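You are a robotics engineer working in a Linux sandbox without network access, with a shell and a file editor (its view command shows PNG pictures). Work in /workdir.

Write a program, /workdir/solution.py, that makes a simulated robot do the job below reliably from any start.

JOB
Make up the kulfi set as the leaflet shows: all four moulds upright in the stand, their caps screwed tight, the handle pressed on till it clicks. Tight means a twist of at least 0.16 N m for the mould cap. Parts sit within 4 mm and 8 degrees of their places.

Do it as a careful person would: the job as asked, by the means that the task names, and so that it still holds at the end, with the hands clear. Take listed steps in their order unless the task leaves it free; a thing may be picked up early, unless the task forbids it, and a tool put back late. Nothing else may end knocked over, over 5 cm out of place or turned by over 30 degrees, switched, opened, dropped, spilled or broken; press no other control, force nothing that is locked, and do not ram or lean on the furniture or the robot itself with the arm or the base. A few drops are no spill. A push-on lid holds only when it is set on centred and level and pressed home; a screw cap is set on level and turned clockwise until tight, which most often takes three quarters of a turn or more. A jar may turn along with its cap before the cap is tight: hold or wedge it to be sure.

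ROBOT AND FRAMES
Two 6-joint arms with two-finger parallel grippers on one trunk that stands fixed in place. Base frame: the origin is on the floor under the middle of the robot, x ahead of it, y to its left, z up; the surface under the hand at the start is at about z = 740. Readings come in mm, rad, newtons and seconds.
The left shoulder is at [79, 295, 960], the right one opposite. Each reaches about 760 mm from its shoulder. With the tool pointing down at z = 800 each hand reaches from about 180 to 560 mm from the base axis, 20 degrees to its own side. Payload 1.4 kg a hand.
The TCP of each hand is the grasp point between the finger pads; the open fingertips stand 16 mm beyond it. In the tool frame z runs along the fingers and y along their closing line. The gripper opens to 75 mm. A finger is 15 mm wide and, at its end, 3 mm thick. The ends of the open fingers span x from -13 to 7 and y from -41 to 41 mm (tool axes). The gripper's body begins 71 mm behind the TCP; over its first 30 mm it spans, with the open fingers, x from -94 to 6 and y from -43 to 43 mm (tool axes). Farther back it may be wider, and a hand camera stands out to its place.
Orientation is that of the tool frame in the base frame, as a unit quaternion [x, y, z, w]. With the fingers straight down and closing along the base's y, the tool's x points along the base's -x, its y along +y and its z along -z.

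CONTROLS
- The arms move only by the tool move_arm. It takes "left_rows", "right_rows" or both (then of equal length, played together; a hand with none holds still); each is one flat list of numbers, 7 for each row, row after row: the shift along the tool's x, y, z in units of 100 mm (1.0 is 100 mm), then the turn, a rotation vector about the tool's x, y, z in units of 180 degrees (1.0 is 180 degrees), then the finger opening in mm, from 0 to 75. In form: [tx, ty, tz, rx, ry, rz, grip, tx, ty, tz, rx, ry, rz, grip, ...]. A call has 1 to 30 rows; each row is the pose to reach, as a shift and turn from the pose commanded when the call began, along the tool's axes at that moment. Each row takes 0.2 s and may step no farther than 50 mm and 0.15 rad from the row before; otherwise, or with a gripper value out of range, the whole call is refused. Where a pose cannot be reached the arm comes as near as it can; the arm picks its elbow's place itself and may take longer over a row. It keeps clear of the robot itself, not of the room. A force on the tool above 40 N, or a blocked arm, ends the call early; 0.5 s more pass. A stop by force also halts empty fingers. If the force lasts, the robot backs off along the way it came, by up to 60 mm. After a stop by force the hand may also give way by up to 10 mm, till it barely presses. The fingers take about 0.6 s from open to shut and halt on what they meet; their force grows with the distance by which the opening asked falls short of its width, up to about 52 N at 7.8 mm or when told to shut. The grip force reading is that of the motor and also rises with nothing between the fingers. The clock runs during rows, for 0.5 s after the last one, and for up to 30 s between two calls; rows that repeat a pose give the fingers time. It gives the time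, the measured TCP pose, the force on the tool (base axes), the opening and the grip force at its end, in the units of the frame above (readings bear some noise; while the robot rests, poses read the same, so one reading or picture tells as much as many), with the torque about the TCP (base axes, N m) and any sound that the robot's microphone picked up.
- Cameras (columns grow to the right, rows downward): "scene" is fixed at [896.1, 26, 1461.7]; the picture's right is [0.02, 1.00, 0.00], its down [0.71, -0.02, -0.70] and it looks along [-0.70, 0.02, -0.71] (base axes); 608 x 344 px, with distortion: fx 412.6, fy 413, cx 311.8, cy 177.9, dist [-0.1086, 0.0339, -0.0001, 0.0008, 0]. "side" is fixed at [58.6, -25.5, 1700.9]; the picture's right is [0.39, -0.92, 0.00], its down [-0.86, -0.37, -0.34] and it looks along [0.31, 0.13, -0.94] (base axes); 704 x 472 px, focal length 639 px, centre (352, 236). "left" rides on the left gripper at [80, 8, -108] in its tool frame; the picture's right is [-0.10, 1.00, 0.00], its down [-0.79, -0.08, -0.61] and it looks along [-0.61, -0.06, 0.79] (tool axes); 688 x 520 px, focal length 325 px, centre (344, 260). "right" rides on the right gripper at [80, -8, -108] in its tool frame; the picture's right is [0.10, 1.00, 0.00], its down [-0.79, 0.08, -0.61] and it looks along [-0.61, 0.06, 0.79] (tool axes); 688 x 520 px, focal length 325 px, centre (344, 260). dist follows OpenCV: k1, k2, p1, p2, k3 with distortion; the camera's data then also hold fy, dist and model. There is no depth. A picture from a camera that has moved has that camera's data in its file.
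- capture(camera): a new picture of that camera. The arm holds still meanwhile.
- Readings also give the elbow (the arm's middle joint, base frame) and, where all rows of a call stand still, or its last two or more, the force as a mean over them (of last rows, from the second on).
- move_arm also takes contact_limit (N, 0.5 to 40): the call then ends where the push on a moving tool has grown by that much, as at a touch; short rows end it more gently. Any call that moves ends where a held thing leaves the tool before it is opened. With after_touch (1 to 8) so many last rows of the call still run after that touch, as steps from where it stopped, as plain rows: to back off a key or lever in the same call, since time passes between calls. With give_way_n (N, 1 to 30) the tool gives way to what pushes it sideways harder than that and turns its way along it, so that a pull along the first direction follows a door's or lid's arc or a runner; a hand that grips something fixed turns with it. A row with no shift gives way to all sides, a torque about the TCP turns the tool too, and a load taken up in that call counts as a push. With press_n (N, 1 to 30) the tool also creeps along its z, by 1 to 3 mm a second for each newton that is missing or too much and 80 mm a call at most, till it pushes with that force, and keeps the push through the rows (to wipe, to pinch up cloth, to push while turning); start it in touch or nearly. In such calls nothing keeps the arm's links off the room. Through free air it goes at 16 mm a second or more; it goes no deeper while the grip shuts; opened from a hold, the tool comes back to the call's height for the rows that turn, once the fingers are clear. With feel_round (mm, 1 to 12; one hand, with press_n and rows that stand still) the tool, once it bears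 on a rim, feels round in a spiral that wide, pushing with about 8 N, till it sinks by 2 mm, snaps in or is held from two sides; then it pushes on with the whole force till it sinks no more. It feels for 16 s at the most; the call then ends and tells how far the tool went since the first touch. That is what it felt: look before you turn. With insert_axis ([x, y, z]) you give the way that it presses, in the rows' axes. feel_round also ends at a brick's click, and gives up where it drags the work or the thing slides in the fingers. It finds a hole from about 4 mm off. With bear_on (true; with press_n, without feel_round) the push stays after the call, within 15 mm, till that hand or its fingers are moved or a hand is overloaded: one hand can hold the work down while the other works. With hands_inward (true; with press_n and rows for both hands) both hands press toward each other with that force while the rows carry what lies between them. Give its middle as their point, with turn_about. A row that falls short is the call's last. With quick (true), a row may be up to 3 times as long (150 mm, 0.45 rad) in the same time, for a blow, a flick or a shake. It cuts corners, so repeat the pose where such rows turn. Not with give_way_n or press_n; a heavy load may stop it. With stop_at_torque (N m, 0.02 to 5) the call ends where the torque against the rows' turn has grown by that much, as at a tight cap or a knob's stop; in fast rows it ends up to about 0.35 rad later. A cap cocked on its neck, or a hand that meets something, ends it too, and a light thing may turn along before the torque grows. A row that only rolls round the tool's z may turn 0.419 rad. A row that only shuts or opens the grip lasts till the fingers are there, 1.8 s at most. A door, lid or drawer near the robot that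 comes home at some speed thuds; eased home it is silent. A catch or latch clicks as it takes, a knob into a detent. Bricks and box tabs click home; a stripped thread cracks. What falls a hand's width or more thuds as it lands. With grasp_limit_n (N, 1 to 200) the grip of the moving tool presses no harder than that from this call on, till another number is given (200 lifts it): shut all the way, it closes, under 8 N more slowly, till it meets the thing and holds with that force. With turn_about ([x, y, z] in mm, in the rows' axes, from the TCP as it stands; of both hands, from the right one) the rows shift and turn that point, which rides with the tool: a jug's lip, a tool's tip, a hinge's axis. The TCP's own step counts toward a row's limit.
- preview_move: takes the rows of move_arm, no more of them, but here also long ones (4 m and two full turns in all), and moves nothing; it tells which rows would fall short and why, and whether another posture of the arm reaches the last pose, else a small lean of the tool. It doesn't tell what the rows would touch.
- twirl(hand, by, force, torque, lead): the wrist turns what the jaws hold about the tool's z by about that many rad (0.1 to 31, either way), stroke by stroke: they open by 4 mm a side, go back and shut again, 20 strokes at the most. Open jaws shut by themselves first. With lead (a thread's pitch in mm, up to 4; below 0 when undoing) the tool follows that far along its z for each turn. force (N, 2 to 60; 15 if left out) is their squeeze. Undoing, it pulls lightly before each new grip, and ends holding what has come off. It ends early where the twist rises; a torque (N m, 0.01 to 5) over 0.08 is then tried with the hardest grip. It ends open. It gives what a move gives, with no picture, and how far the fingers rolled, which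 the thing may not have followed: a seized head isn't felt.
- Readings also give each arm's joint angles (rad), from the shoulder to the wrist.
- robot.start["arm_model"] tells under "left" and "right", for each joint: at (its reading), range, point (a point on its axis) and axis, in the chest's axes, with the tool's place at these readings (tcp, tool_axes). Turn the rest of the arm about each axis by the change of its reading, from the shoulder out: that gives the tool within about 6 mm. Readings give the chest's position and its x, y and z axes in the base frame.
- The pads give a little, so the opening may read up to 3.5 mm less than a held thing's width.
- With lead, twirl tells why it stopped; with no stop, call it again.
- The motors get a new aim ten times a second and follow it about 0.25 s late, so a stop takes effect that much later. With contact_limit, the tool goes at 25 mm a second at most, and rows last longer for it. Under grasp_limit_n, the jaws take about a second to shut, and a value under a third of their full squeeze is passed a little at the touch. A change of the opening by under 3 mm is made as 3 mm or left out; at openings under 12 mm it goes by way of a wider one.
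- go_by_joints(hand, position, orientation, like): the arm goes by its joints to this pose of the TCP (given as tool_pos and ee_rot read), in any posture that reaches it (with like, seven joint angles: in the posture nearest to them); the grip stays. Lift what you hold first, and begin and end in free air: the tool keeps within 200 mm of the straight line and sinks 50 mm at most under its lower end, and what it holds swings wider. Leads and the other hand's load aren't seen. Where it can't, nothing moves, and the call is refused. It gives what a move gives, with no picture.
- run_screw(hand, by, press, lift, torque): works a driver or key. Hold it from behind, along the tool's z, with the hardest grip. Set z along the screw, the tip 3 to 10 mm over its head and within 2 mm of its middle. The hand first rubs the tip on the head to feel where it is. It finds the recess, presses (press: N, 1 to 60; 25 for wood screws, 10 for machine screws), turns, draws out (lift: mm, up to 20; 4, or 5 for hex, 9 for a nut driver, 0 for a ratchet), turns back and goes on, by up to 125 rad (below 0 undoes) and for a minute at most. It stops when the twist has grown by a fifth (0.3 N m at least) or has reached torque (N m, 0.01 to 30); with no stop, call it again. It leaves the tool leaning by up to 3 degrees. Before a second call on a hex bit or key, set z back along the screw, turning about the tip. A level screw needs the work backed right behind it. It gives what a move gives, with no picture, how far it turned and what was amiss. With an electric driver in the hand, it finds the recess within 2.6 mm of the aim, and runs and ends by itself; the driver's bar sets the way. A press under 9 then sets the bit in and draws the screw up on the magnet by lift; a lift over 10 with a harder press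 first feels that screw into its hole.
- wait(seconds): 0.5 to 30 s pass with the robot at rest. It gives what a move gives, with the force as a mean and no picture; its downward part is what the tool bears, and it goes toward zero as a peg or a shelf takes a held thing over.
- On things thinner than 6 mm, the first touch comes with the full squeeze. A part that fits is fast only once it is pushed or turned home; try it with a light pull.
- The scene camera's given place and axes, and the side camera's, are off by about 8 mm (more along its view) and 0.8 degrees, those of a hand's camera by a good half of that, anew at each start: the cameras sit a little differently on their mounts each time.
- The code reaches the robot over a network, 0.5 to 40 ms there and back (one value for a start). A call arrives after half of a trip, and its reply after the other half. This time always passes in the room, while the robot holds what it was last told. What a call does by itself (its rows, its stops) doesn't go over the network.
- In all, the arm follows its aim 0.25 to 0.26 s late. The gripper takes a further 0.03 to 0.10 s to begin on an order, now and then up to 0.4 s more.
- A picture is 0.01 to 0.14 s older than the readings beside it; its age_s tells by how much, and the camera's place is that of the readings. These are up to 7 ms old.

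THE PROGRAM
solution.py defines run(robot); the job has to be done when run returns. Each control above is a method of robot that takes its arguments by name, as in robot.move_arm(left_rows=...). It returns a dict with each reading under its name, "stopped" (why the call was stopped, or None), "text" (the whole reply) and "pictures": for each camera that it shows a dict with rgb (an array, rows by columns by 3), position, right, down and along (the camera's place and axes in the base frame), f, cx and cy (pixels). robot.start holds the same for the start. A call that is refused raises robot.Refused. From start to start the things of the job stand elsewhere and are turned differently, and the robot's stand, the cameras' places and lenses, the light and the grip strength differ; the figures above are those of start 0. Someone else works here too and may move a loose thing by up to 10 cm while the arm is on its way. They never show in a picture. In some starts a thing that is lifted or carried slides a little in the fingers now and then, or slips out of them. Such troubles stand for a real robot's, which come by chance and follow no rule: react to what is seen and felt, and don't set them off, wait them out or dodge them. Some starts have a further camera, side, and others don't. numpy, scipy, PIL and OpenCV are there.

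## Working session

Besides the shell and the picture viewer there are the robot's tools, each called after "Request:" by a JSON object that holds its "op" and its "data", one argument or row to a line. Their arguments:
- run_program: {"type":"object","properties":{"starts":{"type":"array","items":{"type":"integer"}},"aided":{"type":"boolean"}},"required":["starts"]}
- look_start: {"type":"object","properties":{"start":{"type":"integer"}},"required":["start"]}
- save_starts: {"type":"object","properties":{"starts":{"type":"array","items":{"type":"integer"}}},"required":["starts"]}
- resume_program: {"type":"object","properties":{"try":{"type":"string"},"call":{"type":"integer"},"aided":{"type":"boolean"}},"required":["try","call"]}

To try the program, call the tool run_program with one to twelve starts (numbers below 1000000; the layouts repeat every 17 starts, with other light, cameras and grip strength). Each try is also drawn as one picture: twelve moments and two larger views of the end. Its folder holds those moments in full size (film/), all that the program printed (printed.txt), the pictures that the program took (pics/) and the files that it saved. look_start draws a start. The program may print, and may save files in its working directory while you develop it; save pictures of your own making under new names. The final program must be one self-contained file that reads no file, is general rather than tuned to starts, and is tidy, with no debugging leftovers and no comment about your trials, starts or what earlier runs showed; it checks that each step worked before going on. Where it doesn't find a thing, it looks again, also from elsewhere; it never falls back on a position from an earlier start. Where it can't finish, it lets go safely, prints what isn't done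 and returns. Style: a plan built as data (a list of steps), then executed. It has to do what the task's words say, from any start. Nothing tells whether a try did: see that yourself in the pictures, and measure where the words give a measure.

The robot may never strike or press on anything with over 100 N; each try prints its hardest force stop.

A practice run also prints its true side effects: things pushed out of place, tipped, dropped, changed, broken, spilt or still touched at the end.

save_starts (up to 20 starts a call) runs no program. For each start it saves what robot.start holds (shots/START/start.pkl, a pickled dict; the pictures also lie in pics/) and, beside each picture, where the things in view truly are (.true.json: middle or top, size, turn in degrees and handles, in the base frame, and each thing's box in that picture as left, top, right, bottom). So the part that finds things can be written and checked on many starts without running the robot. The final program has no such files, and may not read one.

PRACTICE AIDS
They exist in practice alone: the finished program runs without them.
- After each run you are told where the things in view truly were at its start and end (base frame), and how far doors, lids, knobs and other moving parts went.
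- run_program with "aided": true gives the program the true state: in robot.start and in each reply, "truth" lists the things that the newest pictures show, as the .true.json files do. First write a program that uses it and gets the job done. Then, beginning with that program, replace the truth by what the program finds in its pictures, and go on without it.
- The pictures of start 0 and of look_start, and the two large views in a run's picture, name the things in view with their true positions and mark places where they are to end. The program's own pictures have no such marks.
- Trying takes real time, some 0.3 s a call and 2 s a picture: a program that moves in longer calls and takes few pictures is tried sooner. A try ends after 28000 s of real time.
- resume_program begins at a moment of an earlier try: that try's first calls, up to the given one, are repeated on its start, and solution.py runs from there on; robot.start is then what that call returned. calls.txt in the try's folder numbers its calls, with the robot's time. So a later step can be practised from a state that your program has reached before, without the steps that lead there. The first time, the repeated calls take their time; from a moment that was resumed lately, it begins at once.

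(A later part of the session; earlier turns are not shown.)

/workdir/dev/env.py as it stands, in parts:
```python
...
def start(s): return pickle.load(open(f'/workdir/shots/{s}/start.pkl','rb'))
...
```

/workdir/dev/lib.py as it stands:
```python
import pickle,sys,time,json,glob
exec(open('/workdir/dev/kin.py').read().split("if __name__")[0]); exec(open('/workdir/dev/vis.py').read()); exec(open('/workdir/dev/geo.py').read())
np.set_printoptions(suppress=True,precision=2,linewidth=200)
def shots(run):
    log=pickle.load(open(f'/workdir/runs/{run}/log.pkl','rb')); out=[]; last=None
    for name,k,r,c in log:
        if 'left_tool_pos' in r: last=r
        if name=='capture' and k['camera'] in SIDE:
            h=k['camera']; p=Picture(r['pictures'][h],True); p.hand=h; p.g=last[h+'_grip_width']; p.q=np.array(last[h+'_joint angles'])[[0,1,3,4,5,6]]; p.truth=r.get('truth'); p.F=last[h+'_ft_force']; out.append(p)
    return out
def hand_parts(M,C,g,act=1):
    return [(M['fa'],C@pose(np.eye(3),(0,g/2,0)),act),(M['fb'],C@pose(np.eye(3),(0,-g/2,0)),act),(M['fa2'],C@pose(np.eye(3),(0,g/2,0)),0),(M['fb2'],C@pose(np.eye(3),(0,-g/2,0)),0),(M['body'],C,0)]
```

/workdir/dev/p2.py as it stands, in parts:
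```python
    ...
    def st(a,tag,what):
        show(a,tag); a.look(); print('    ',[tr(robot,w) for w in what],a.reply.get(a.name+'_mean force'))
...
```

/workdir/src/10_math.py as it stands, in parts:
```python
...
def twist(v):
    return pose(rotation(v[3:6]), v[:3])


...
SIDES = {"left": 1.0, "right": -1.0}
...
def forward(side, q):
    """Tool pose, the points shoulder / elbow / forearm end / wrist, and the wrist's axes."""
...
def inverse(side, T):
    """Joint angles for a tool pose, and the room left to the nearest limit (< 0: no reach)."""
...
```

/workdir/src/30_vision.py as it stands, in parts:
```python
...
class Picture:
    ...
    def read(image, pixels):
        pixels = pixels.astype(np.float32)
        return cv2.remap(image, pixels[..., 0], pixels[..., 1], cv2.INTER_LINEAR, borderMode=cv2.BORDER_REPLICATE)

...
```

```bash
cd /workdir; cat src/20_shapes.py
```

```text
# ---------------------------------------------------------------- shapes

NOTHING, GREEN, ORANGE, RED, STEEL, DARK = range(6)
BLOCK_EDGES = [(i + a, (i + b) % 4 + c) for i in range(4) for a, b, c in ((0, 1, 0), (4, 1, 4), (0, 0, 4))]


def box(low, high, turn=0.0):
    quad = [(low[0], low[1]), (high[0], low[1]), (high[0], high[1]), (low[0], high[1])]
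    return np.array([(x, y, z) for z in (low[2], high[2]) for x, y in quad], float) @ rz(turn).T


def corner_gap(beyond):
    """Distance to a body from how far points lie beyond its sides in each direction."""
    return norm(np.maximum(beyond, 0), axis=1) + np.minimum(beyond.max(1), 0)


class Shape:
    """A body of one colour: profiles (r, z) turned about upright axes, and convex blocks.

    solids are the simpler profiles that the hands keep clear of.
    """

    def __init__(self, name, colour, lathes=(), blocks=(), solids=()):
        self.name, self.colour = name, colour
        self.solids = [(np.array(at), *np.array(profile, float).T) for at, profile in solids]
        self.cones = np.array([(*at, *a, *b) for at, profile in lathes
                               for a, b in zip(profile, profile[1:])], float).reshape(-1, 6)
        self.planes = [ConvexHull(block).equations for block in blocks]
        points, steps, flanks = [], [], []
        for at, profile in lathes:
            for r, z in sorted(set(profile)):
                if r > 0:
                    a = np.linspace(0, 2 * np.pi, int(np.clip(r * 2.2, 16, 110)), endpoint=False)
                    points.append(np.c_[np.cos(a), np.sin(a), 0 * a] * r + (*at, z))
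                    steps.append(np.c_[-np.sin(a), np.cos(a), 0 * a] * 2 * np.pi * r / len(a))
        for block in blocks:
            for i, j in BLOCK_EDGES:
                edge = block[j] - block[i]
                n = int(np.clip(norm(edge) / 2.5, 2, 70))
                points.append(block[i] + (np.arange(n)[:, None] + 0.5) / n * edge)
                steps.append(np.tile(edge / n, (n, 1)))
        for x, y, r0, z0, r1, z1 in self.cones:
            n = int(abs(z1 - z0) / 2.5)
            flanks += [(x, y, r0 + s * (r1 - r0), z0 + s * (z1 - z0), (r1 - r0) / (z1 - z0), abs(z1 - z0) / n, side)
                       for s in (np.arange(n) + 0.5) / max(n, 1) for side in (1, -1)]
        self.points, self.steps = np.vstack(points), np.vstack(steps)
        self.flanks = np.array(flanks).reshape(-1, 7)
        low, high = self.points.min(0), self.points.max(0)
        self.centre, self.radius = (low + high) / 2, norm(high - low) / 2 + 1

    def outline(self, eye):
        """Points on all edges and on the flanks as seen from eye, each with a step along its line."""
        x, y, r, z, slope, dz, side = self.flanks.T
        ex, ey = eye[0] - x, eye[1] - y
        graze = np.clip((r + slope * (eye[2] - z)) / (np.hypot(ex, ey) + 1e-9), -1, 1)
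        a = np.arctan2(ey, ex) + side * np.arccos(graze)
        c, s = np.cos(a), np.sin(a)
        return (np.vstack([self.points, np.c_[x + r * c, y + r * s, z]]),
                np.vstack([self.steps, np.c_[slope * c * dz, slope * s * dz, dz]]))

    def depth(self, eye, rays):
        """How far each ray from eye goes before it meets the body."""
        result = np.full(len(rays), np.inf)
        to_centre = self.centre - eye
        near = np.flatnonzero(to_centre @ to_centre - (rays @ to_centre) ** 2 < self.radius**2)
        d, best = rays[near], result[near]
        with np.errstate(all="ignore"):
            if len(self.cones):
                x, y, r0, z0, r1, z1 = self.cones.T
                height = np.where(abs(z1 - z0) < 0.02, 0.02, z1 - z0)
                slope = (r1 - r0) / height
                ex, ey, er = eye[0] - x, eye[1] - y, r0 + slope * (eye[2] - z0)
                dx, dy, dz = d[:, :1], d[:, 1:2], d[:, 2:]
                a, b = dx * dx + dy * dy - (slope * dz) ** 2, ex * dx + ey * dy - er * slope * dz
                root = np.sqrt(b * b - a * (ex * ex + ey * ey - er * er))
                for t in ((-b - root) / a, (-b + root) / a):
                    s = (eye[2] + t * dz - z0) / height
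                    best = np.minimum(best, np.where((s >= 0) & (s <= 1) & (t > 0), t, np.inf).min(1))
            for planes in self.planes:
                rate = d @ planes[:, :3].T
                t = -(planes[:, :3] @ eye + planes[:, 3]) / rate
                enter, leave = np.where(rate < 0, t, -np.inf).max(1), np.where(rate > 0, t, np.inf).min(1)
                best = np.minimum(best, np.where((enter < leave) & (enter > 0), enter, np.inf))
        result[near] = best
        return result

    def gap(self, points):
        """How far each point is from the body."""
        gaps = []
        for at, r, z in self.solids:
            out = np.hypot(*(points[:, :2] - at).T) - np.interp(points[:, 2], z, r)
            gaps.append(corner_gap(np.c_[out, np.maximum(z[0] - points[:, 2], points[:, 2] - z[-1])]))
        return np.min(gaps, 0)


TABLE_Z, BOARD_Z = 740.0, 752.0
BOARD_HALF = np.array([150.0, 320.0])
BAR_LOW, BAR_HIGH = np.array([-30.0, -428.0, 836.0]), np.array([188.0, 428.0, 902.0])
MIDDLE = (0, 0)
RING_TURNS = np.array([45, 135, 225, 315]) * DEG
RINGS = [(54 * np.cos(a), 54 * np.sin(a)) for a in RING_TURNS]
STAND_RADIUS, CUP_FLOOR, RING_TOP, PEG_TOP = 80.2, 3.0, 43.6, 54.0
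MOULD_LENGTH, CAP_HEIGHT, HANDLE_LENGTH = 96.5, 16.0, 97.4
MOULD_PROFILE = [(0, 0), (10.8, 0), (20.6, 80.7), (20.6, 84.5), (19.6, 85), (19.6, MOULD_LENGTH), (0, MOULD_LENGTH)]
CAP_PROFILE = [(0, 0.5), (24.1, 0.5), (24.1, 15.1), (23.6, 15.6), (0, 15.6)]
HANDLE_PROFILE = [(0, 0), (9, 0), (9, 12.6), (6.2, 19.5), (6.2, 71.9), (13.2, 78.4), (13.2, 92),
                  (9.4, HANDLE_LENGTH), (0, HANDLE_LENGTH)]

TABLE = Shape("table", STEEL, blocks=[box((150, -900, TABLE_Z - 5), (900, 900, TABLE_Z))])
BAR = Shape("the arms' mounting bar", DARK, blocks=[box(BAR_LOW, BAR_HIGH)])
BOARD = Shape("kit board", GREEN, blocks=[box((-147.8, -317.8, -1), (147.8, 317.8, -0.5))])
STAND = Shape(
    "stand", ORANGE,
    [(MIDDLE, [(STAND_RADIUS, 1.8), (STAND_RADIUS, 2.8), (0, 2.8)]),
     (MIDDLE, [(9.3, 2.8), (9.3, RING_TOP), (4, RING_TOP), (4, PEG_TOP), (0, PEG_TOP)])]
    + [(at, [(16.25, 39), (21.8, 39), (21.8, RING_TOP), (16.25, RING_TOP), (16.25, 39)]) for at in RINGS],
    [block for a in RING_TURNS
     for block in (box((5, -2.7, 39), (33, 2.7, RING_TOP), a), box((72.1, -3.8, 2.8), (75, 3.8, 39), a))],
    [(MIDDLE, [(STAND_RADIUS, 0), (STAND_RADIUS, 3)]), (MIDDLE, [(30, 0), (30, RING_TOP)]),
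     (MIDDLE, [(4, 0), (4, PEG_TOP)])] + [(at, [(22, 0), (22, RING_TOP)]) for at in RINGS])
MOULD = Shape("mould", STEEL, [(MIDDLE, MOULD_PROFILE)],
              solids=[(MIDDLE, [(10.8, 0), (20.6, 80.7), (20.6, MOULD_LENGTH)])])
CAP = Shape("cap", RED, [(MIDDLE, CAP_PROFILE)], solids=[(MIDDLE, [(24.3, 0), (24.3, CAP_HEIGHT)])])
HANDLE = Shape("handle", ORANGE, [(MIDDLE, HANDLE_PROFILE)],
               solids=[(MIDDLE, [(9, 0), (9, 13), (6.5, 22), (6.5, 64), (13.2, 77), (13.2, HANDLE_LENGTH)])])

# How a loose part lies on a level surface: the angle of its axis from upright, the height of its middle.
RESTING = {STAND: (0.0, STAND.centre[2]), CAP: (0.0, CAP.centre[2]),
           MOULD: (83 * DEG, 16.3), HANDLE: (87.3 * DEG, 11.5)}

# The board has four cradles of low chocks for the moulds, and a stud.
CRADLES = [(x, y) for x in (-66.5, 68.5) for y in (190, 265)]
CHOCKS = np.array([(x + dx, y + side * dy, 3.5) for x, y in CRADLES for dx, dy in ((-30, 15), (20, 20.5))
                   for side in (1, -1)] + [(-84, -193, 5)])

# A finger's cross-sections along the tool: z, back edge x, inner face y, outer face y.
FINGER_FRONT = 4.9
FINGER_SECTIONS = np.array([(14, -7.5, -0.3, 2.2), (-12.5, -31.3, 0.7, 7.05),
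                            (-46, -66.5, 4.5, 21.2), (-62, -90, 4.5, 26)])


def finger(side, first, last):
    quads = [[(FINGER_FRONT, side * inner, z), (FINGER_FRONT, side * outer, z),
              (back, side * outer, z), (back, side * inner, z)] for z, back, inner, outer in FINGER_SECTIONS]
    return Shape("finger", DARK, blocks=[np.array(quads[i] + quads[i + 1]) for i in range(first, last)])


FINGERS = {side: (finger(side, 0, 2), finger(side, 2, 3)) for side in (1, -1)}
GRIPPER_BODY = Shape("gripper", DARK, blocks=[box((-92, -70, -130), (6, 70, -56))])


def gripper_parts(tool, opening, weight=0):
    parts = [(GRIPPER_BODY, tool, 0)]
    for side, (tip, root) in FINGERS.items():
        at = tool @ shift(0, side * opening / 2, 0)
        parts += [(tip, at, weight), (root, at, 0)]
    return parts


@functools.lru_cache(None)
def hand_balls(side, opening):
    """Balls (x, y, z, radius; tool frame) that cover the fingers, the gripper and its camera."""
    balls = []
    for z in (15, 9, 2, -6, -15, -25, -35, -46, -55, -63):
        back, *faces = (np.interp(-z, -FINGER_SECTIONS[:, 0], column) for column in FINGER_SECTIONS.T[1:])
        balls += [(x, way * (opening / 2 + y), z, 0) for way in (1, -1) for y in faces
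                  for x in np.linspace(FINGER_FRONT + 1, back - 1, 3 + int(-back / 15))]
    balls += [(x, y, -83, 14) for x in np.linspace(-82, -6, 5) for y in np.linspace(-36, 36, 5)]
    balls += [(-43.6, 0, z, 38) for z in (-115, -145)]
    balls += [(x, side * 8, -108, 9) for x in (10, 25, 40, 55)] + [(84, side * 8, -113, 20)]
    return np.array(balls, float)
```

```bash
cd /workdir; cat src/30_vision.py
```

```text
# ---------------------------------------------------------------- pictures

MAP_CELL = 2.5
MAP = np.dstack(np.meshgrid(np.arange(110, 760, MAP_CELL), np.arange(-640, 720, MAP_CELL), indexing="ij"))


class Picture:
    """One picture, free of distortion and colour cast, with a map for each colour of the kit."""

    def __init__(self, data, on_hand):
        self.focal = np.array([data["f"], data.get("fy", data["f"])])
        self.middle = np.array([data["cx"], data["cy"]]) - 0.5
        self.rgb = np.ascontiguousarray(data["rgb"])
        if data.get("dist") is not None:
            K = np.vstack([np.c_[np.diag(self.focal), self.middle], UP])
            self.rgb = cv2.undistort(self.rgb, K, np.array(data["dist"], float))
        axes = Rotation.from_matrix(np.c_[data["right"], data["down"], data["along"]]).as_matrix()
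        self.camera = pose(axes, data["position"])
        self.own_parts = []
        image = cv2.GaussianBlur(self.rgb.astype(np.float32) / 255, (0, 0), 0.7)
        self.size = np.array(image.shape[1::-1])
        if on_hand:
            grey = np.median(image[450:505, 260:430].reshape(-1, 3), 0)
        else:
            top = image.max(2)
            grey = image[(top - image.min(2) < 0.3 * top) & (top > 0.12) & (top < 0.9)].mean(0)
        image *= grey.mean() / grey
        self.tones = np.sqrt(image)
        hue, sat, val = cv2.split(cv2.cvtColor(cv2.GaussianBlur(image, (0, 0), 0.6), cv2.COLOR_RGB2HSV))
        hue = np.where(hue > 270, hue - 360, hue)
        green = ramp(hue, 75, 100) * ramp(hue, 195, 175) * ramp(sat, 0.08, 0.17) * ramp(val, 0.6, 0.45)
        orange = ramp(hue, 10, 17) * ramp(hue, 55, 45) * ramp(sat, 0.38, 0.56) * ramp(val, 0.08, 0.15)
        red = ramp(hue, 17, 10) * ramp(hue, -35, -22) * ramp(sat, 0.25, 0.4) * ramp(val, 0.06, 0.12)
        plain = np.clip(1 - green - orange - red, 0, 1)
        self.colours = [m.astype(np.float32) for m in (
            0 * hue, green, orange, red, plain * ramp(val, 0.1, 0.35), plain * ramp(val, 0.36, 0.26))]

    def project(self, points):
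        return points[..., :2] / np.maximum(points[..., 2:], 1.0) * self.focal + self.middle

    def inside(self, pixels, margin=3):
        return ((pixels > margin) & (pixels < self.size - 1 - margin)).all(-1)

    @staticmethod
    def read(image, pixels):
        pixels = pixels.astype(np.float32)
        return cv2.remap(image, pixels[..., 0], pixels[..., 1], cv2.INTER_LINEAR, borderMode=cv2.BORDER_REPLICATE)

    def cast(self, scene, pixels):
        """Depth, index and colour of what a scene (in the camera's frame) shows at these pixels."""
        rays = unit(np.c_[(pixels - self.middle) / self.focal, np.ones(len(pixels))])
        depths = np.array([shape.depth(inv(T)[:3, 3], rays @ T[:3, :3]) for shape, T, _ in scene]
                          + [np.full(len(rays), 1e4)])
        first = depths.argmin(0)
        return depths.min(0), first, np.array([shape.colour for shape, _, _ in scene] + [NOTHING])[first]

    def render(self, scene, cell):
        """The colours that a scene ought to show, in cells of so many pixels."""
        columns, rows = (np.arange(n // cell) * cell + (cell - 1) / 2 for n in self.size)
        pixels = np.dstack(np.meshgrid(columns, rows))
        return self.cast(scene, pixels.reshape(-1, 2))[2].reshape(pixels.shape[:2])

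    def from_above(self, image, z):
        """An image of this picture's size, laid onto the map of the table at height z."""
        seen = apply(inv(self.camera), np.dstack([MAP, np.full(MAP.shape[:2], z)]))
        pixels = self.project(seen)
        return self.read(image, pixels) * (self.inside(pixels) & (seen[..., 2] > 30))

    def edges(self, scene, index):
        """The edge points of one body of the scene that ought to show, with the colours beside them."""
        shape, T, _ = scene[index]
        points, steps = shape.outline(inv(T)[:3, 3])
        seen = apply(T, points)
        pixels = self.project(seen)
        steps = self.project(apply(T, points + steps)) - pixels
        length = norm(steps, axis=1)
        keep = np.flatnonzero((seen[:, 2] > 15) & self.inside(pixels) & (length > 0.3))
        normals, far = unit(np.c_[-steps[keep, 1], steps[keep, 0]]), norm(seen[keep], axis=1)
        (da, ia, ca), (db, ib, cb) = (self.cast(scene, pixels[keep] + s * normals) for s in (-0.4, 0.4))
        shows = ((np.where(da < db, ia, ib) == index) & (abs(np.minimum(da, db) - far) < 7)
                 & (np.maximum(da, db) > far - 1.5) & ((ca != cb) | (abs(da - db) > 8)))
        keep = keep[shows]
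        return dict(points=points[keep], pixels=pixels[keep], normals=normals[shows], before=ca[shows],
                    after=cb[shows], share=np.minimum(length[keep] / 4, 1))

    def match(self, edges, span):
        """For each edge point: the offset along its normal of the best real edge, and how sure it is."""
        offsets = np.arange(-span - 3, span + 4.0)
        rows = np.arange(len(edges["pixels"]))
        at = edges["pixels"][:, None] + edges["normals"][:, None] * offsets[:, None]
        tones = self.read(self.tones, at)
        slope = norm(tones[:, 3:-1] - tones[:, 1:-3], axis=2)
        colours = np.array([self.read(m, at) for m in self.colours])
        behind, ahead = (colours[..., :-6] + colours[..., 1:-5]) / 2, (colours[..., 6:] + colours[..., 5:-1]) / 2
        a, b = edges["before"], edges["after"]
        change = (behind - ahead)[a, rows] + (ahead - behind)[b, rows]
        fits = np.where((a == b)[:, None], 0.5 * (behind * ahead)[a, rows], change / ((a > 0) * 1.0 + (b > 0))[:, None])
        low, mid, high = slope[:, :-2], slope[:, 1:-1], slope[:, 2:]
        score = (mid >= low) * (mid > high) * np.clip(fits, 0, 1) * mid / (mid + 0.04)
        best = (score * np.exp(-0.7 * (offsets[3:-3] / span) ** 2)).argmax(1)
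        low, mid, high, score = (m[rows, best] for m in (low, mid, high, score))
        fine = np.clip((low - high) / np.minimum(2 * (low - 2 * mid + high), -1e-6), -0.5, 0.5)
        return offsets[3:-3][best] + fine, np.where(score > 0.12, score, 0)


class Fit:
    """Fits parameters x so that the bodies' edges lie on the edges in the pictures.

    layout(x) gives for each picture a list of (shape, pose in the camera's frame, weight); bodies of
    weight 0 only hide others. x is drawn toward 0 with the given spread. found is the number of
    outline points that were met, share their part of those that ought to show.
    """

    def __init__(self, pictures, layout, spread, spans, start=None):
        spread = np.asarray(spread, float)
        self.x = np.zeros(len(spread)) if start is None else np.array(start, float)
        self.covariance, self.found, self.share = np.diag(spread**2), 0.0, 0.0
        for span in spans:
            self.lines = []
            for view, (picture, scene) in enumerate(zip(pictures, layout(self.x))):
                for index, (_, _, weight) in enumerate(scene):
                    edges = picture.edges(scene, index) if weight else None
                    if edges and len(edges["share"]):
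                        offset, score = picture.match(edges, span)
                        self.lines.append(dict(edges, view=view, index=index, score=score * weight,
                                               aim=(edges["pixels"] * edges["normals"]).sum(1) + offset))
            if not self.lines:
                return
            misses = lambda x: self.misses(pictures, layout(x))
            weights, miss = self.joined("score") * self.joined("share"), misses(self.x)
            J = np.array([(misses(self.x + d) - miss) * 1e3 for d in np.diag(spread * 1e-3)]).T
            step = np.zeros(len(spread))
            for scale in np.geomspace(max(span * 0.6, 1), max(span * 0.15, 0.7), 6):
                w = weights / (1 + ((miss + J @ step) / scale) ** 2) ** 2 / (2 * scale) ** 2
                H = J.T @ (J * w[:, None]) + np.eye(len(spread))
                step = -np.linalg.solve(H, J.T @ (w * miss) + self.x / spread)
            self.x = self.x + step * spread
        self.covariance = np.linalg.inv(H) * np.outer(spread, spread)
        self.met = (abs(misses(self.x)) < 2) & (weights > 0)
        outline = self.joined("share") * (self.joined("before") != self.joined("after"))
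        self.found = outline[self.met].sum()
        self.share = self.found / max(outline.sum(), 1)

    def joined(self, key):
        return np.concatenate([line[key] for line in self.lines])

    def misses(self, pictures, scenes):
        pixels = np.vstack([pictures[line["view"]].project(apply(scenes[line["view"]][line["index"]][1], line["points"]))
                            for line in self.lines])
        return (pixels * self.joined("normals")).sum(1) - self.joined("aim")


def in_view(picture, bodies, camera=None):
    """Bodies given in the base frame, as a scene for this picture, with the hand that took it."""
    to_camera = inv(picture.camera if camera is None else camera)
    return [(shape, to_camera @ T, weight) for shape, T, weight in bodies] + picture.own_parts


def fit_body(pictures, shape, T, spread, backdrop, spans=(16, 8, 4, 3)):
    """Fits one body near pose T. The bodies of the backdrop may hide it or lie behind it."""
    fixed = [in_view(picture, backdrop) for picture in pictures]
    to_cameras = [inv(picture.camera) for picture in pictures]

    def layout(x):
        moved = nudge(T, x, shape.centre)
        return [[(shape, to_camera @ moved, 1)] + rest for to_camera, rest in zip(to_cameras, fixed)]

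    fit = Fit(pictures, layout, spread, spans)
    fit.pose = nudge(T, fit.x, shape.centre)
    return fit


@functools.lru_cache(None)
def footprint(shape, tilt, turn):
    """A filter for the map that answers 1 to this body's outline from above and 0 to a wider patch."""
    half = int((shape.radius + 14) / MAP_CELL)
    steps = np.arange(-half, half + 1) * MAP_CELL
    R = rz(turn) @ ry(tilt)
    rays = unit(np.array([(x, y, -5000) for x in steps for y in steps])) @ R
    inside = np.isfinite(shape.depth(shape.centre + 5000 * R[2], rays)).reshape(len(steps), -1).astype(np.uint8)
    around = cv2.dilate(inside, np.ones((9, 9), np.uint8)) - cv2.dilate(inside, np.ones((3, 3), np.uint8))
    return (inside / inside.sum() - around / around.sum()).astype(np.float32)


def search(evidence, shape, tilt, turns, most):
    """The likeliest places of a body on a map of evidence: (score, x and y, turn), the best first."""
    scores = np.array([cv2.filter2D(evidence.astype(np.float32), -1, footprint(shape, tilt, turn),
                                    borderType=cv2.BORDER_CONSTANT) for turn in turns])
    best, places = scores.max(0), []
    for _ in range(most):
        cell = np.unravel_index(best.argmax(), best.shape)
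        places.append((best[cell], MAP[cell], turns[scores[:, cell[0], cell[1]].argmax()]))
        best = np.where(norm(MAP - MAP[cell], axis=2) < 36, -1, best)
    return places
```

```bash
cd /workdir; cat src/40_arm.py; cat dev/env.py dev/dbg.py dev/cal0.py dev/mont.py dev/chain.py
```

```text
# ---------------------------------------------------------------- an arm and its camera

OPEN = 75.0
ROW_MM, ROW_RAD, MOST_ROWS = 40.0, 0.13, 28


class Failed(Exception):
    """A step did not work out."""


def camera_mount(side):
    axes = [[-0.0975 * side, -0.7869, -0.6093], [0.9952, -0.0773 * side, -0.0594 * side], [0, -0.6122, 0.7906]]
    return pose(Rotation.from_matrix(axes).as_matrix(), (79.5, 7.8 * side, -108.2))


class Arm:
    """Moves one arm in true, calibrated poses and takes pictures with its camera."""

    def __init__(self, robot, name):
        self.robot, self.name, self.side = robot, name, SIDES[name]
        self.reply = robot.start
        self.error, self.sightings = ERROR_MEAN.copy(), []
        self.error_covariance = np.diag(ERROR_SPREAD**2)
        self.mount = camera_mount(self.side)
        self.command, self.grip = self.read_pose(), OPEN

    # readings
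    def reading(self, key):
        return np.array(self.reply[f"{self.name}_{key}"], float)

    def joints(self):
        return self.reading("joint angles")[[0, 1, 3, 4, 5, 6]]

    def opening(self):
        return float(self.reading("grip_width"))

    def read_pose(self):
        return forward(self.side, self.joints())[0]

    def tool(self, q=None):
        return true_tool(self.side, self.joints() if q is None else q, self.error)

    def solve(self, T):
        """The joint readings at which the tool truly is at T, and the room left to the limits."""
        aim = T
        for _ in range(4):
            q, room = inverse(self.side, aim)
            aim = forward(self.side, q)[0] @ inv(self.tool(q)) @ T
        return inverse(self.side, aim)

    # motion
    def call(self, control, **arguments):
        self.reply = getattr(self.robot, control)(**arguments)
        return self.reply

    def send(self, aims, **options):
        """Plays poses (as the joints read them) as rows. Tells whether they ran to their end."""
        for first in range(0, len(aims), MOST_ROWS):
            part = aims[first:first + MOST_ROWS]
            steps = [untwist(inv(self.command) @ T) for T in part]
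            rows = [float(v) for s in steps for v in (*s[:3] / 100, *s[3:] / np.pi, self.grip)]
            self.call("move_arm", **{f"{self.name}_rows": rows}, **options)
            self.command = part[-1]
            if self.reply["stopped"] or "press_n" in options or "give_way_n" in options:
                self.command = self.read_pose()
            if self.reply["stopped"]:
                return False
        return True

    def rows_to(self, aims, mm=ROW_MM, rad=ROW_RAD):
        """Fills the way from the commanded pose through these poses with short enough rows."""
        rows, last = [], self.command
        for aim in aims:
            step = untwist(inv(last) @ aim)
            n = max(1, int(np.ceil(max(norm(step[:3]) / mm, norm(step[3:]) / rad))))
            rows += [last @ twist(step * (i + 1) / n) for i in range(n)]
            last = aim
        return rows

    def aim_for(self, T):
        q, room = self.solve(T)
        if room < -0.02:
            raise Failed(f"the {self.name} arm cannot reach {T[:3, 3].round()}")
        return forward(self.side, q)[0]

    def line(self, *goals, mm=ROW_MM, rad=ROW_RAD, rest=0, **options):
        """Moves the tool in straight lines through true poses."""
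        rows = self.rows_to([self.aim_for(T) for T in goals], mm, rad)
        return self.send(rows + rows[-1:] * rest, **options)

    def follow(self, path, rest=0):
        """Moves through joint postures, straight in joint space."""
        aims, last = [], self.joints()
        for q in path:
            n = int(np.ceil(abs(q - last).max() / 0.11)) or 1
            aims += [forward(self.side, last + (q - last) * (i + 1) / n)[0] for i in range(n)]
            last = q
        rows = self.rows_to(aims, 46, 0.145)
        if not self.send(rows + rows[-1:] * rest):
            raise Failed(f"the {self.name} arm was stopped: {self.reply['stopped']}")

    def settle(self, T, within=0.7, tries=6):
        """Works the soft joints' friction out, till the tool rests at T."""
        for _ in range(tries):
            off = untwist(inv(self.tool()) @ T)
            if norm(off[:3]) < within and norm(off[3:]) < within * 0.7 * DEG:
                break
            rows = self.rows_to([self.command @ twist(off * 0.8)])
            self.send(rows + rows[-1:])

    def set_grip(self, opening, **options):
        self.grip = float(opening)
        self.send([self.command] * 3, **options)

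    # camera
    def picture_from(self, data):
        picture = Picture(data, on_hand=True)
        picture.joints, picture.tool = self.joints(), self.tool()
        picture.camera = picture.tool @ self.mount
        picture.own_parts = gripper_parts(inv(self.mount), self.opening())
        return picture

    def look(self):
        return self.picture_from(self.robot.capture(camera=self.name)["pictures"][self.name])

    def fit_mount(self, pictures, opening):
        """Finds how the camera sits on the hand from the outline of the fingers."""
        nominal = camera_mount(self.side)
        layout = lambda x: [gripper_parts(inv(nominal @ twist(x)), opening, 1)] * len(pictures)
        fits = [Fit(pictures, layout, [3.5] * 3 + [0.003] * 3, (20, 12, 6, 3, 3), (0, dy, 0, 0, 0, 0)) for dy in (0, -4, 4)]
        self.mount = nominal @ twist(max(fits, key=lambda f: f.found).x)

    def camera_doubt(self, q):
        """Covariance of the camera's pose at these joints, in its own frame."""
        base = inv(self.tool(q) @ self.mount)
        J = np.array([untwist(base @ true_tool(self.side, q, self.error + d) @ self.mount) * 100
                      for d in np.diag(ERROR_SPREAD / 100)]).T / ERROR_SPREAD
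        return J @ self.error_covariance @ J.T + np.diag([0.7] * 3 + [0.002] * 3) ** 2

    def learn(self, q, camera, covariance):
        """Refits the arm's errors with one more measured pose of its camera."""
        floor = np.diag([0.4] * 3 + [0.0015] * 3) ** 2
        self.sightings.append((q, inv(camera), np.linalg.inv(np.linalg.cholesky(covariance + floor))))

        def misses(z):
            error = ERROR_MEAN + z * ERROR_SPREAD
            return np.concatenate([z] + [white @ untwist(seen @ true_tool(self.side, q, error) @ self.mount)
                                         for q, seen, white in self.sightings])

        result = least_squares(misses, (self.error - ERROR_MEAN) / ERROR_SPREAD, loss="soft_l1", f_scale=2.0, max_nfev=8)
        self.error = ERROR_MEAN + result.x * ERROR_SPREAD
        self.error_covariance = np.linalg.inv(result.jac.T @ result.jac) * np.outer(ERROR_SPREAD, ERROR_SPREAD)


import pickle,sys,time,json,glob,os
for f in sorted(glob.glob('/workdir/src/[0-9]*.py')): exec(compile(open(f).read(),f,'exec'))
np.set_printoptions(suppress=True, precision=1, linewidth=200)
def start(s): return pickle.load(open(f'/workdir/shots/{s}/start.pkl','rb'))
def truth(s):
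    out={}
    for f in glob.glob(f'/workdir/shots/{s}/pics/*.true.json'):
        for o in json.load(open(f))['things']: out[(o['name'],tuple(o['centre']))]=o
    return list(out.values())
def named(L,n): return [o for o in L if n in o['name']]
# ---- dev only
import pickle, time
np.set_printoptions(suppress=True, precision=1, linewidth=200)
class Tap:
    """records all calls"""
    def __init__(s, robot): s._r=robot; s.start=robot.start; s.Refused=robot.Refused; s.log=[]; s.truth={}; s.note(robot.start)
    def note(s, r):
        for n in {o['name'] for o in r.get('truth') or []}: s.truth[n]=[o for o in r['truth'] if o['name']==n]
    def __getattr__(s, name):
        def f(**k):
            r=getattr(s._r,name)(**k); s.log.append((name,k,r)); s.note(r); return r
        return f
def extra(r):
    return [l for l in r['text'].split('\n') if not l.startswith(('left_','right_','t:','chest','left joints','right joints'))]
def show(a,tag=''):
    T=a.tool(); r=a.reply; h=a.name; e=a.read_pose()[:3,3]-a.command[:3,3]
    print(f'#{len(a.robot.log)}',tag,h,'t',r['t'],T[:3,3],'z',np.degrees(T[:2,2]),'lag',e,'F',r[h+'_ft_force'],'M',r[h+'_wrist_torque'],'g',r[h+'_grip_width'],r[h+'_grasp_force'],*extra(r))
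def tr(robot,name,near=None):
    L=robot.truth[name]
    if near is not None: L=[min(L,key=lambda o:norm(np.array(o['centre'])-near))]
    return [(o['centre'],o['yaw'],o['tilt']) for o in L]
def P(x,y,z,yaw=0,pitch=0,roll=0): return pose(rz(yaw*DEG)@ry(-pitch*DEG)@DOWN@rz(roll*DEG),[x,y,z])
CAL={'left': ([12.64531, -1.77285, -1.86098, 0.01286, -0.01705, -0.01355, 0.00571, 0.01223, 0.00635, 0.04533, 0.05234, -0.01958, 2.7454, 0.30341, 0.54265, 0.00112, 0.00542, 0.00104, 0.00783, 0.00785], [[-0.090689, -0.788991, -0.607675, 74.468784], [0.995838, -0.066309, -0.062523, 9.111253], [0.009036, -0.610816, 0.791721, -108.290849], [0.0, 0.0, 0.0, 1.0]]), 'right': ([13.37941, -5.61097, 4.19725, 0.00243, -0.00627, -0.00114, -0.0005, 0.02749, -0.01083, 0.06535, -0.00801, 0.0497, 3.37144, 0.48232, 2.79605, 0.00391, 0.00694, 0.00242, 0.00641, 0.01028], [[0.095316, -0.787243, -0.609231, 74.880666], [0.995447, 0.075905, 0.057657, -9.552411], [0.000853, -0.611953, 0.790894, -102.863772], [0.0, 0.0, 0.0, 1.0]])}
import sys
from PIL import Image, ImageDraw
def mont(files,cols=3,scale=1.0,out='/tmp/m1.png',crop=None):
    ims=[Image.open(f).convert('RGB') for f in files]
    if crop: ims=[i.crop(crop) for i in ims]
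    ims=[i.resize((int(i.width*scale),int(i.height*scale)),Image.LANCZOS) for i in ims]
    w=max(i.width for i in ims); h=max(i.height for i in ims)
    W=Image.new('RGB',(w*cols,h*((len(ims)+cols-1)//cols)))
    for k,(i,f) in enumerate(zip(ims,files)):
        ImageDraw.Draw(i).text((3,3),f.split('/')[-1],fill=(255,255,0)); W.paste(i,((k%cols)*w,(k//cols)*h))
    W.save(out)
if __name__=='__main__':
    a=sys.argv[1:]; crop=None
    if a[2].startswith('c='): crop=tuple(int(x) for x in a.pop(2)[2:].split(','))
    mont(a[2:],int(a[0]),float(a[1]),crop=crop)
# usage: chain.py START run:ncalls run:ncalls ... -> dev/cmd.py with commanded poses + grips
import pickle,sys
exec(open('/workdir/src/10_math.py').read())
st=pickle.load(open(f'/workdir/shots/{sys.argv[1]}/start.pkl','rb')); log=[]
for a in sys.argv[2:]:
    r,n=a.split(':'); log+=pickle.load(open(f'/workdir/runs/{r}/log.pkl','rb'))[:int(n)]
out={}
for h,side in SIDES.items():
    cmd=forward(side,np.array(st[h+'_joint angles'])[[0,1,3,4,5,6]])[0]; g=75
    for n,k,r in log:
        if n=='move_arm' and h+'_rows' in k:
            row=np.array(k[h+'_rows'][-7:]); cmd=cmd@twist(np.r_[row[:3]*100,row[3:6]*np.pi]); g=row[6]
    out[h]=(cmd.tolist(),float(g))
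open('/workdir/dev/cmd.py','w').write(f'CMD={out}\n'); print(len(log))
```

```bash
cd /workdir; cat dev/p1.py; echo ------; cat dev/p2.py; echo -----; cat dev/cal2.py; ls runs; ls runs/006_start0 | head; ls runs/006_start0/pics | wc -l
```

```text
def go(a,T,grip=None):
    if grip is not None: a.grip=grip
    q,room=a.solve(T); assert room>0,(T,q); a.follow([q],rest=1)
def up(T,d): return shift(0,0,d)@T
def setup(robot):
    robot=Tap(robot); A={h:Arm(robot,h) for h in SIDES}
    for h,a in A.items(): a.error=np.array(CAL[h][0]); a.mount=np.array(CAL[h][1])
    return robot,A['left'],A['right']
def mould_in(robot,L,c,ring,lean=20,yaw=-35):
    Mo=pose(ry(83*DEG),(c[0]+.7,c[1],768))@shift(0,0,-48.3)
    G=P(*apply(Mo,(0,0,82)),pitch=-lean)@shift(0,0,-6); rel=inv(G)@Mo
    go(L,up(G,120),62); L.line(G@shift(0,0,-30)); L.settle(G@shift(0,0,-30),1.5); L.line(G,mm=15); L.settle(G); show(L,'at grasp')
    L.set_grip(0,grasp_limit_n=30); show(L,'shut'); L.line(up(G,130)); L.look(); print(tr(robot,'kulfi mould',L.tool()[:3,3]),apply(L.tool()@rel,(0,0,48.3)))
    T=pose(rz(yaw*DEG),(*ring,755))@inv(rel)
    go(L,up(T,110)); L.line(up(T,50)); L.settle(up(T,50)); show(L,'over'); L.look(); print(tr(robot,'kulfi mould',L.tool()[:3,3]),apply(L.tool()@rel,(0,0,48.3)))
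    L.line(up(T,14),mm=10); L.settle(up(T,14),tries=2); show(L,'half'); L.look()
    L.line(up(T,0),mm=5); show(L,'down'); L.look(); print(tr(robot,'kulfi mould',L.tool()[:3,3]))
    L.set_grip(58); L.line(T@shift(0,0,-50),up(T@shift(0,0,-50),100)); L.look(); print(tr(robot,'kulfi mould',np.r_[ring,800]),tr(robot,'kulfi stand'))
def run(robot):
    robot,L,R=setup(robot)
    go(R,P(264,-250,973))
    ring=(415-38.2,55-38.2)
    mould_in(robot,L,(298,245),ring)
    go(L,P(300,330,960),75)
    R.look(); c=tr(robot,'mould cap',(289,-102,760))[0][0]
    G=P(c[0],c[1],770,yaw=30); go(R,up(G,120),68); R.line(up(G,30)); R.settle(up(G,30)); R.look(); print(tr(robot,'mould cap',G[:3,3])); R.line(G,mm=10); R.settle(G); show(R,'at cap')
    R.set_grip(0,grasp_limit_n=25); show(R,'shut'); R.line(up(G,130)); R.look(); print(tr(robot,'mould cap',R.tool()[:3,3]),R.tool()[:3,3])
    T=P(*ring,851.5+18+8,yaw=100); go(R,up(T,20)); R.line(T); R.settle(T); show(R,'over'); R.look(); print(tr(robot,'mould cap',R.tool()[:3,3]))
    robot.capture(camera='side'); robot.capture(camera='scene')
    pickle.dump(robot.log,open('log.pkl','wb'))
------
KP=np.array([80,80,80,10,10,10.])
def jac(side,q):
    T=forward(side,q)[0]; J=[]
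    for d in np.eye(6)*1e-5:
        U=forward(side,q+d)[0]; J.append(np.r_[(U[:3,3]-T[:3,3])/1000,rotvec(U[:3,:3]@T[:3,:3].T)]/1e-5)
    return np.array(J).T
def loaded(a,T,W):
    q=a.solve(T)[0]; return forward(a.side,q+jac(a.side,q).T@np.array(W,float)/KP)[0]
def wrench(a):
    q=a.joints(); return np.linalg.solve(jac(a.side,q).T,KP*(inverse(a.side,a.command)[0]-q))
def run(robot):
    robot,L,R=setup(robot)
    def st(a,tag,what):
        show(a,tag); a.look(); print('    ',[tr(robot,w) for w in what],a.reply.get(a.name+'_mean force'))
    S=['kulfi stand']; H=['stand handle','kulfi stand']
    go(R,P(264,-250,973))
    G=P(415,55,806+6,yaw=0,pitch=15); go(L,up(G,100),30); L.line(up(G,25)); L.settle(up(G,25)); L.line(G,mm=8); L.settle(G); L.send([L.command]*5); st(L,'at peg',S)
    L.set_grip(0,grasp_limit_n=200); st(L,'shut',S)
    L.line(up(G,45),mm=8,rest=5); st(L,'lifted',S)
    T=shift(-55,-45,0)@G; L.line(up(T,45),mm=15,rest=1); L.line(up(T,0),mm=5,rest=2); st(L,'set',S); L.set_grip(30); L.line(up(T,100)); st(L,'off',S)
    go(L,P(300,330,960),75)
    c=np.array(tr(robot,'kulfi stand')[0][0])
    Hd=pose(rz(90*DEG)@ry(87.3*DEG),(266.5,-197,763.5))@shift(0,0,-48.7)
    G=P(*apply(Hd,(0,0,85)),yaw=90,pitch=-25)@shift(0,0,-4); rel=inv(G)@Hd
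    go(R,up(G,120),50); R.line(G@shift(0,0,-30)); R.settle(G@shift(0,0,-30),1.5); st(R,'before',H); R.line(G,mm=10); R.settle(G); R.set_grip(0,grasp_limit_n=200); st(R,'shut',H)
    R.line(up(G,150)); st(R,'up',H)
    T=pose(rz(45*DEG),(c[0],c[1],806))@inv(rel)
    go(R,up(T,80)); R.line(up(T,8)); R.settle(up(T,8)); st(R,'over',H); print(apply(R.tool()@rel,[(0,0,0),(0,0,48.7)]))
    robot.capture(camera='scene')
    pickle.dump(robot.log,open('log.pkl','wb'))
-----
from lib import *
from scipy.optimize import least_squares
D=pickle.load(open('cal1.pkl','rb'))
def grav(h,q):
    T,P=fk(h,q,True); s=SIDE[h]; A=rz(-s*q[0]); lat=A[:,1]; hand=apply(T,(-40,0,-100)); dn=np.array([0,0,-1.])
    pts=[((P[0]+P[1])/2,1.3),((P[1]+P[2])/2,1.0),((P[2]+P[3])/2,.6),(hand,.9)]
    ax5=-s*(A@ry(q[1]+q[2]+q[3]))[:,0]
    tq=lambda o,a,ms: sum(m*np.cross(p-o,dn)@a for p,m in ms)*.0098
    return np.array([0,tq(P[0],lat,pts),tq(P[1],lat,pts[1:]),tq(P[2],lat,pts[2:]),tq(P[3],ax5,pts[3:]),tq(apply(T,(-43.6,0,0)),-s*T[:3,2],pts[3:])])
B={'off':np.ones(6)*.04,'tool':np.array([4,4,4,.04,.04,.04]),'base':np.array([4,4,4,.02,.02,.02]),'flex':np.ones(6)*.01,'gain':np.ones(6)*.02,'sin':np.ones(12)*.02,'sign':np.ones(6)*.02}
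def model(h,q,g,p):
    z=lambda k,n=6: p.get(k,np.zeros(n)); b=pose(np.eye(3),(60,300*SIDE[h],960))
    return b@twist(z('base'))@inv(b)@fk(h,q+z('off')+z('flex')*g+z('sign')*np.tanh(g/.1)+z('gain')*(q-[.5,.5,1.5,1,1.57,0])+z('sin',12)[:6]*np.sin(q)+z('sin',12)[6:]*np.cos(q))@twist(z('tool'))
if __name__=='__main__':
  for keys in (['off'],['off','tool'],['off','tool','flex'],['off','tool','base'],['off','tool','base','flex'],['off','tool','flex','gain'],['off','tool','base','flex','gain'],['off','tool','base','flex','sign'],['off','tool','base','flex','sin']):
    print(keys)
    for (s,h),L in D.items():
        L=[(q,C@inv(mt),grav(h,q),mt) for q,C,cov,ql,mt in L if ql>.6]; sig=np.concatenate([B[k] for k in keys]); ix=np.cumsum([len(B[k]) for k in keys])[:-1]
        def err(x):
            p=dict(zip(keys,np.split(x*sig,ix))); E=[inv(T)@model(h,q,g,p) for q,T,g,mt in L]; return np.array([np.r_[e[:3,3],np.degrees(rotvec(e[:3,:3]))] for e in E])
        r=least_squares(lambda x:np.r_[(err(x)/[.5,.5,.5,.15,.15,.15]).ravel(),x],np.zeros(len(sig)),loss='soft_l1')
        print('  ',s,h,len(L),np.sqrt((err(r.x)**2).mean(0)))
        if keys==['off','tool','base','flex']:
            for k,v in zip(keys,np.split(r.x*sig,ix)): print('        ',k,np.degrees(v) if k in('off','flex') else np.r_[v[:3],np.degrees(v[3:])])
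002_start2
003_start0
004_start0
005_start2
006_start0
006_start13
007_start0
008_start0
009_start0
010_start0
011_start0
012_start0
013_start0
014_start0
015_start0
calls.txt
film
film.png
log.pkl
pics
printed.txt
solution.py
160
```

View /workdir/start0/pics/000_scene.png

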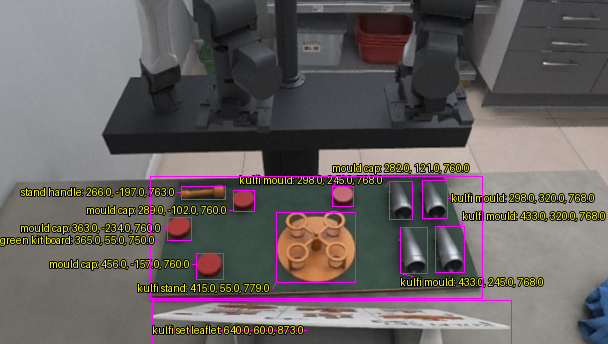

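View /workdir/start0/pics/000_left.png

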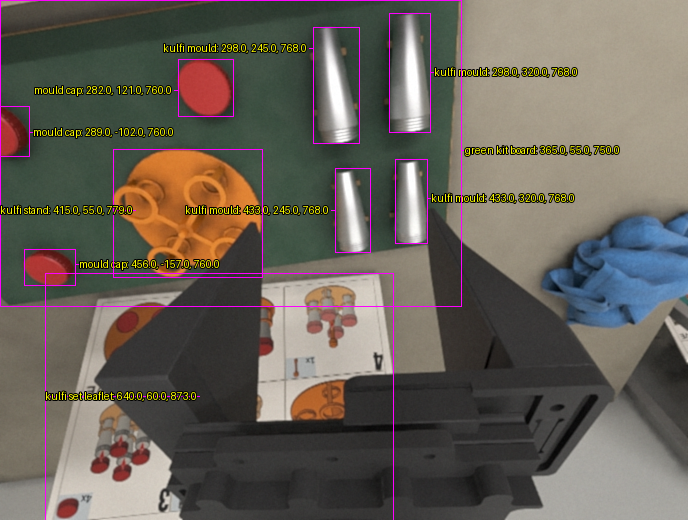

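```bash
cd /workdir; cat > /tmp/lag.py <<'E'
exec(open('/workdir/dev/env.py').read())
np.set_printoptions(precision=2)
for run,s in (('006_start0',0),('006_start13',13)):
    log=pickle.load(open(f'runs/{run}/log.pkl','rb')); st=start(s)
    for h,side in SIDES.items():
        q0=np.array(st[h+'_joint angles'])[[0,1,3,4,5,6]]; cmd=forward(side,q0)[0]; D=[]
        for e in log:
            n,k,r=e[:3]
            if n=='move_arm' and h+'_rows' in k:
                rows=np.array(k[h+'_rows']).reshape(-1,7)
                Ts=[cmd]+[cmd@twist(np.r_[row[:3]*100,row[3:6]*np.pi]) for row in rows]
                qs=np.array([inverse(side,T)[0] for T in Ts]); cmd=Ts[-1]
                q=np.array(r[h+'_joint angles'])[[0,1,3,4,5,6]]
                if r['stopped']: print('stopped',r['stopped']); break
                D.append((q-q0,qs[-1]-q,q,len(rows))); q0=q
        d=np.array([x[0] for x in D]); lag=np.array([x[1] for x in D])*1000
        print(run,h,len(D))
        for j in range(6):
            p=lag[d[:,j]>.03,j]; m=lag[d[:,j]<-.03,j]
            print('  j',j,'pos %.1f +- %.1f  neg %.1f +- %.1f'%(p.mean(),p.std(),m.mean(),m.std()),len(p),len(m))
E
python3 /tmp/lag.py; tail -30 runs/015_start0/printed.txt | cut -c1-260
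```

```text
006_start0 left 52
  j 0 pos 11.0 +- 20.6  neg 9.4 +- 27.6 15 16
  j 1 pos -21.5 +- 40.8  neg -34.5 +- 87.3 17 20
  j 2 pos 50.1 +- 59.4  neg 37.5 +- 101.2 23 23
  j 3 pos -29.2 +- 89.7  neg -37.6 +- 76.2 25 24
  j 4 pos 23.2 +- 29.2  neg 25.7 +- 29.7 15 19
  j 5 pos 35.8 +- 56.3  neg 33.4 +- 53.8 25 23
006_start0 right 52
  j 0 pos 207.8 +- 272.4  neg 314.6 +- 229.1 13 13
  j 1 pos -72.0 +- 208.5  neg 49.4 +- 198.3 15 17
  j 2 pos 12.8 +- 358.6  neg 208.4 +- 420.2 24 23
  j 3 pos -302.2 +- 511.5  neg -179.1 +- 390.1 23 26
  j 4 pos 342.6 +- 478.4  neg 525.3 +- 438.0 16 18
  j 5 pos 901.4 +- 1021.9  neg 818.2 +- 986.1 19 22
006_start13 left 52
  j 0 pos -75.3 +- 357.5  neg 10.8 +- 12.0 17 17
  j 1 pos -15.6 +- 32.9  neg -2.4 +- 53.2 19 16
  j 2 pos 9.4 +- 108.4  neg 23.4 +- 103.0 22 22
  j 3 pos -12.8 +- 76.5  neg -19.5 +- 69.9 22 23
  j 4 pos 21.1 +- 21.1  neg 14.4 +- 19.0 17 20
  j 5 pos -61.6 +- 454.2  neg -16.2 +- 168.1 27 25
006_start13 right 52
  j 0 pos 180.8 +- 189.6  neg 325.7 +- 243.6 15 14
  j 1 pos 17.1 +- 275.5  neg 118.3 +- 275.8 15 14
  j 2 pos 2.8 +- 446.1  neg 3.7 +- 585.1 15 14
  j 3 pos -279.9 +- 729.4  neg -182.0 +- 549.1 17 20
  j 4 pos 294.7 +- 304.6  neg 527.4 +- 355.8 11 15
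  j 5 pos 880.9 +- 687.7  neg 978.6 +- 880.8 24 24
#17 at peg left t 19.3 [414.   55.9 810.1] z [14.7  0.1] lag [-0.4 -0.4 -3.1] F [1.9, -2.0, -1.3] M [-0.05, -0.03, -0.01] g 30.2 0.0
     [[([415.0, 55.0, 779.0], -90.0, 0)]] [1.74, -1.36, -0.36]
#19 shut left t 20.7 [414.1  56.8 810.5] z [14.6  0.2] lag [-0.3  0.5 -2.8] F [0.3, -0.8, -0.4] M [-0.02, -0.01, 0.02] g 16.7 52.1
     [[([415.0, 56.0, 779.0], -90.0, 0)]] [0.31, -0.24, -0.16]
#21 lifted left t 23.5 [411.9  57.1 849.1] z [13.9  0.5] lag [-3.2  1.8 -8.2] F [-0.3, -0.6, -2.6] M [-0.02, -0.01, 0.01] g 16.7 52.0
     [[([412.0, 58.0, 817.0], -90.0, 1)]] [-0.23, -0.4, -2.71]
#24 set left t 28.2 [359.3  10.3 813.4] z [14.7 -0.1] lag [-0.8  0.3  1.4] F [1.0, 0.9, -0.1] M [-0.03, 0.07, -0.08] g 16.7 52.1
     [[([361.0, 12.0, 781.0], -90.0, 0)]] [0.95, 0.2, 0.73]
#27 off left t 30.7 [359.3  11.3 907.7] z [14.3  0.2] lag [-0.8  1.2 -4.4] F [-1.8, 2.0, -3.5] M [-0.02, -0.06, 0.02] g 29.7 0.1
     [[([360.0, 12.0, 779.0], -90.0, 0)]] None
#32 before right t 39.4 [ 265.8 -147.1  795.3] z [  0.  -24.4] lag [ 0.4 -0.3  0.6] F [1.0, -0.3, 0.4] M [0.01, 0.03, 0.0] g 50.0 0.0
     [[([267.0, -197.0, 764.0], -19.0, 87)], [([360.0, 12.0, 779.0], -90.0, 0)]] None
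#41 shut right t 47.6 [ 287.3 -148.2  780.3] z [  4.8 -22.6] lag [21.6 14.7 23.2] F [-0.4, 0.2, 22.2] M [2.23, -0.13, 0.16] g 0.0 40.1 stops so far: 1, the hardest at 44 N
     [[([307.0, -227.0, 763.0], 144.0, 87)], [([361.0, 12.0, 779.0], -90.0, 0)]] [-0.92, -1.08, 22.41]
#43 up right t 49.0 [ 265.1 -164.4  908.8] z [ -0.1 -24.9] lag [ -1.4  -5.4 -10.2] F [-2.7, -4.7, -2.2] M [0.01, -0.11, 0.04] g 0.0 40.4 stops so far: 1, the hardest at 44 N
     [[([307.0, -227.0, 764.0], 144.0, 87)], [([361.0, 12.0, 779.0], -90.0, 0)]] None
#50 over right t 57.3 [357.5   9.8 901.4] z [36. 36.] lag [ 0.5 -3.  -8.5] F [1.9, 1.8, -0.1] M [0.02, 0.0, -0.01] g 0.0 40.7 stops so far: 1, the hardest at 44 N
     [[([307.0, -227.0, 764.0], 144.0, 87)], [([361.0, 12.0, 779.0], -90.0, 0)]] None
[[360.2  12.9 814.6]
 [360.1  12.6 863.3]]
```

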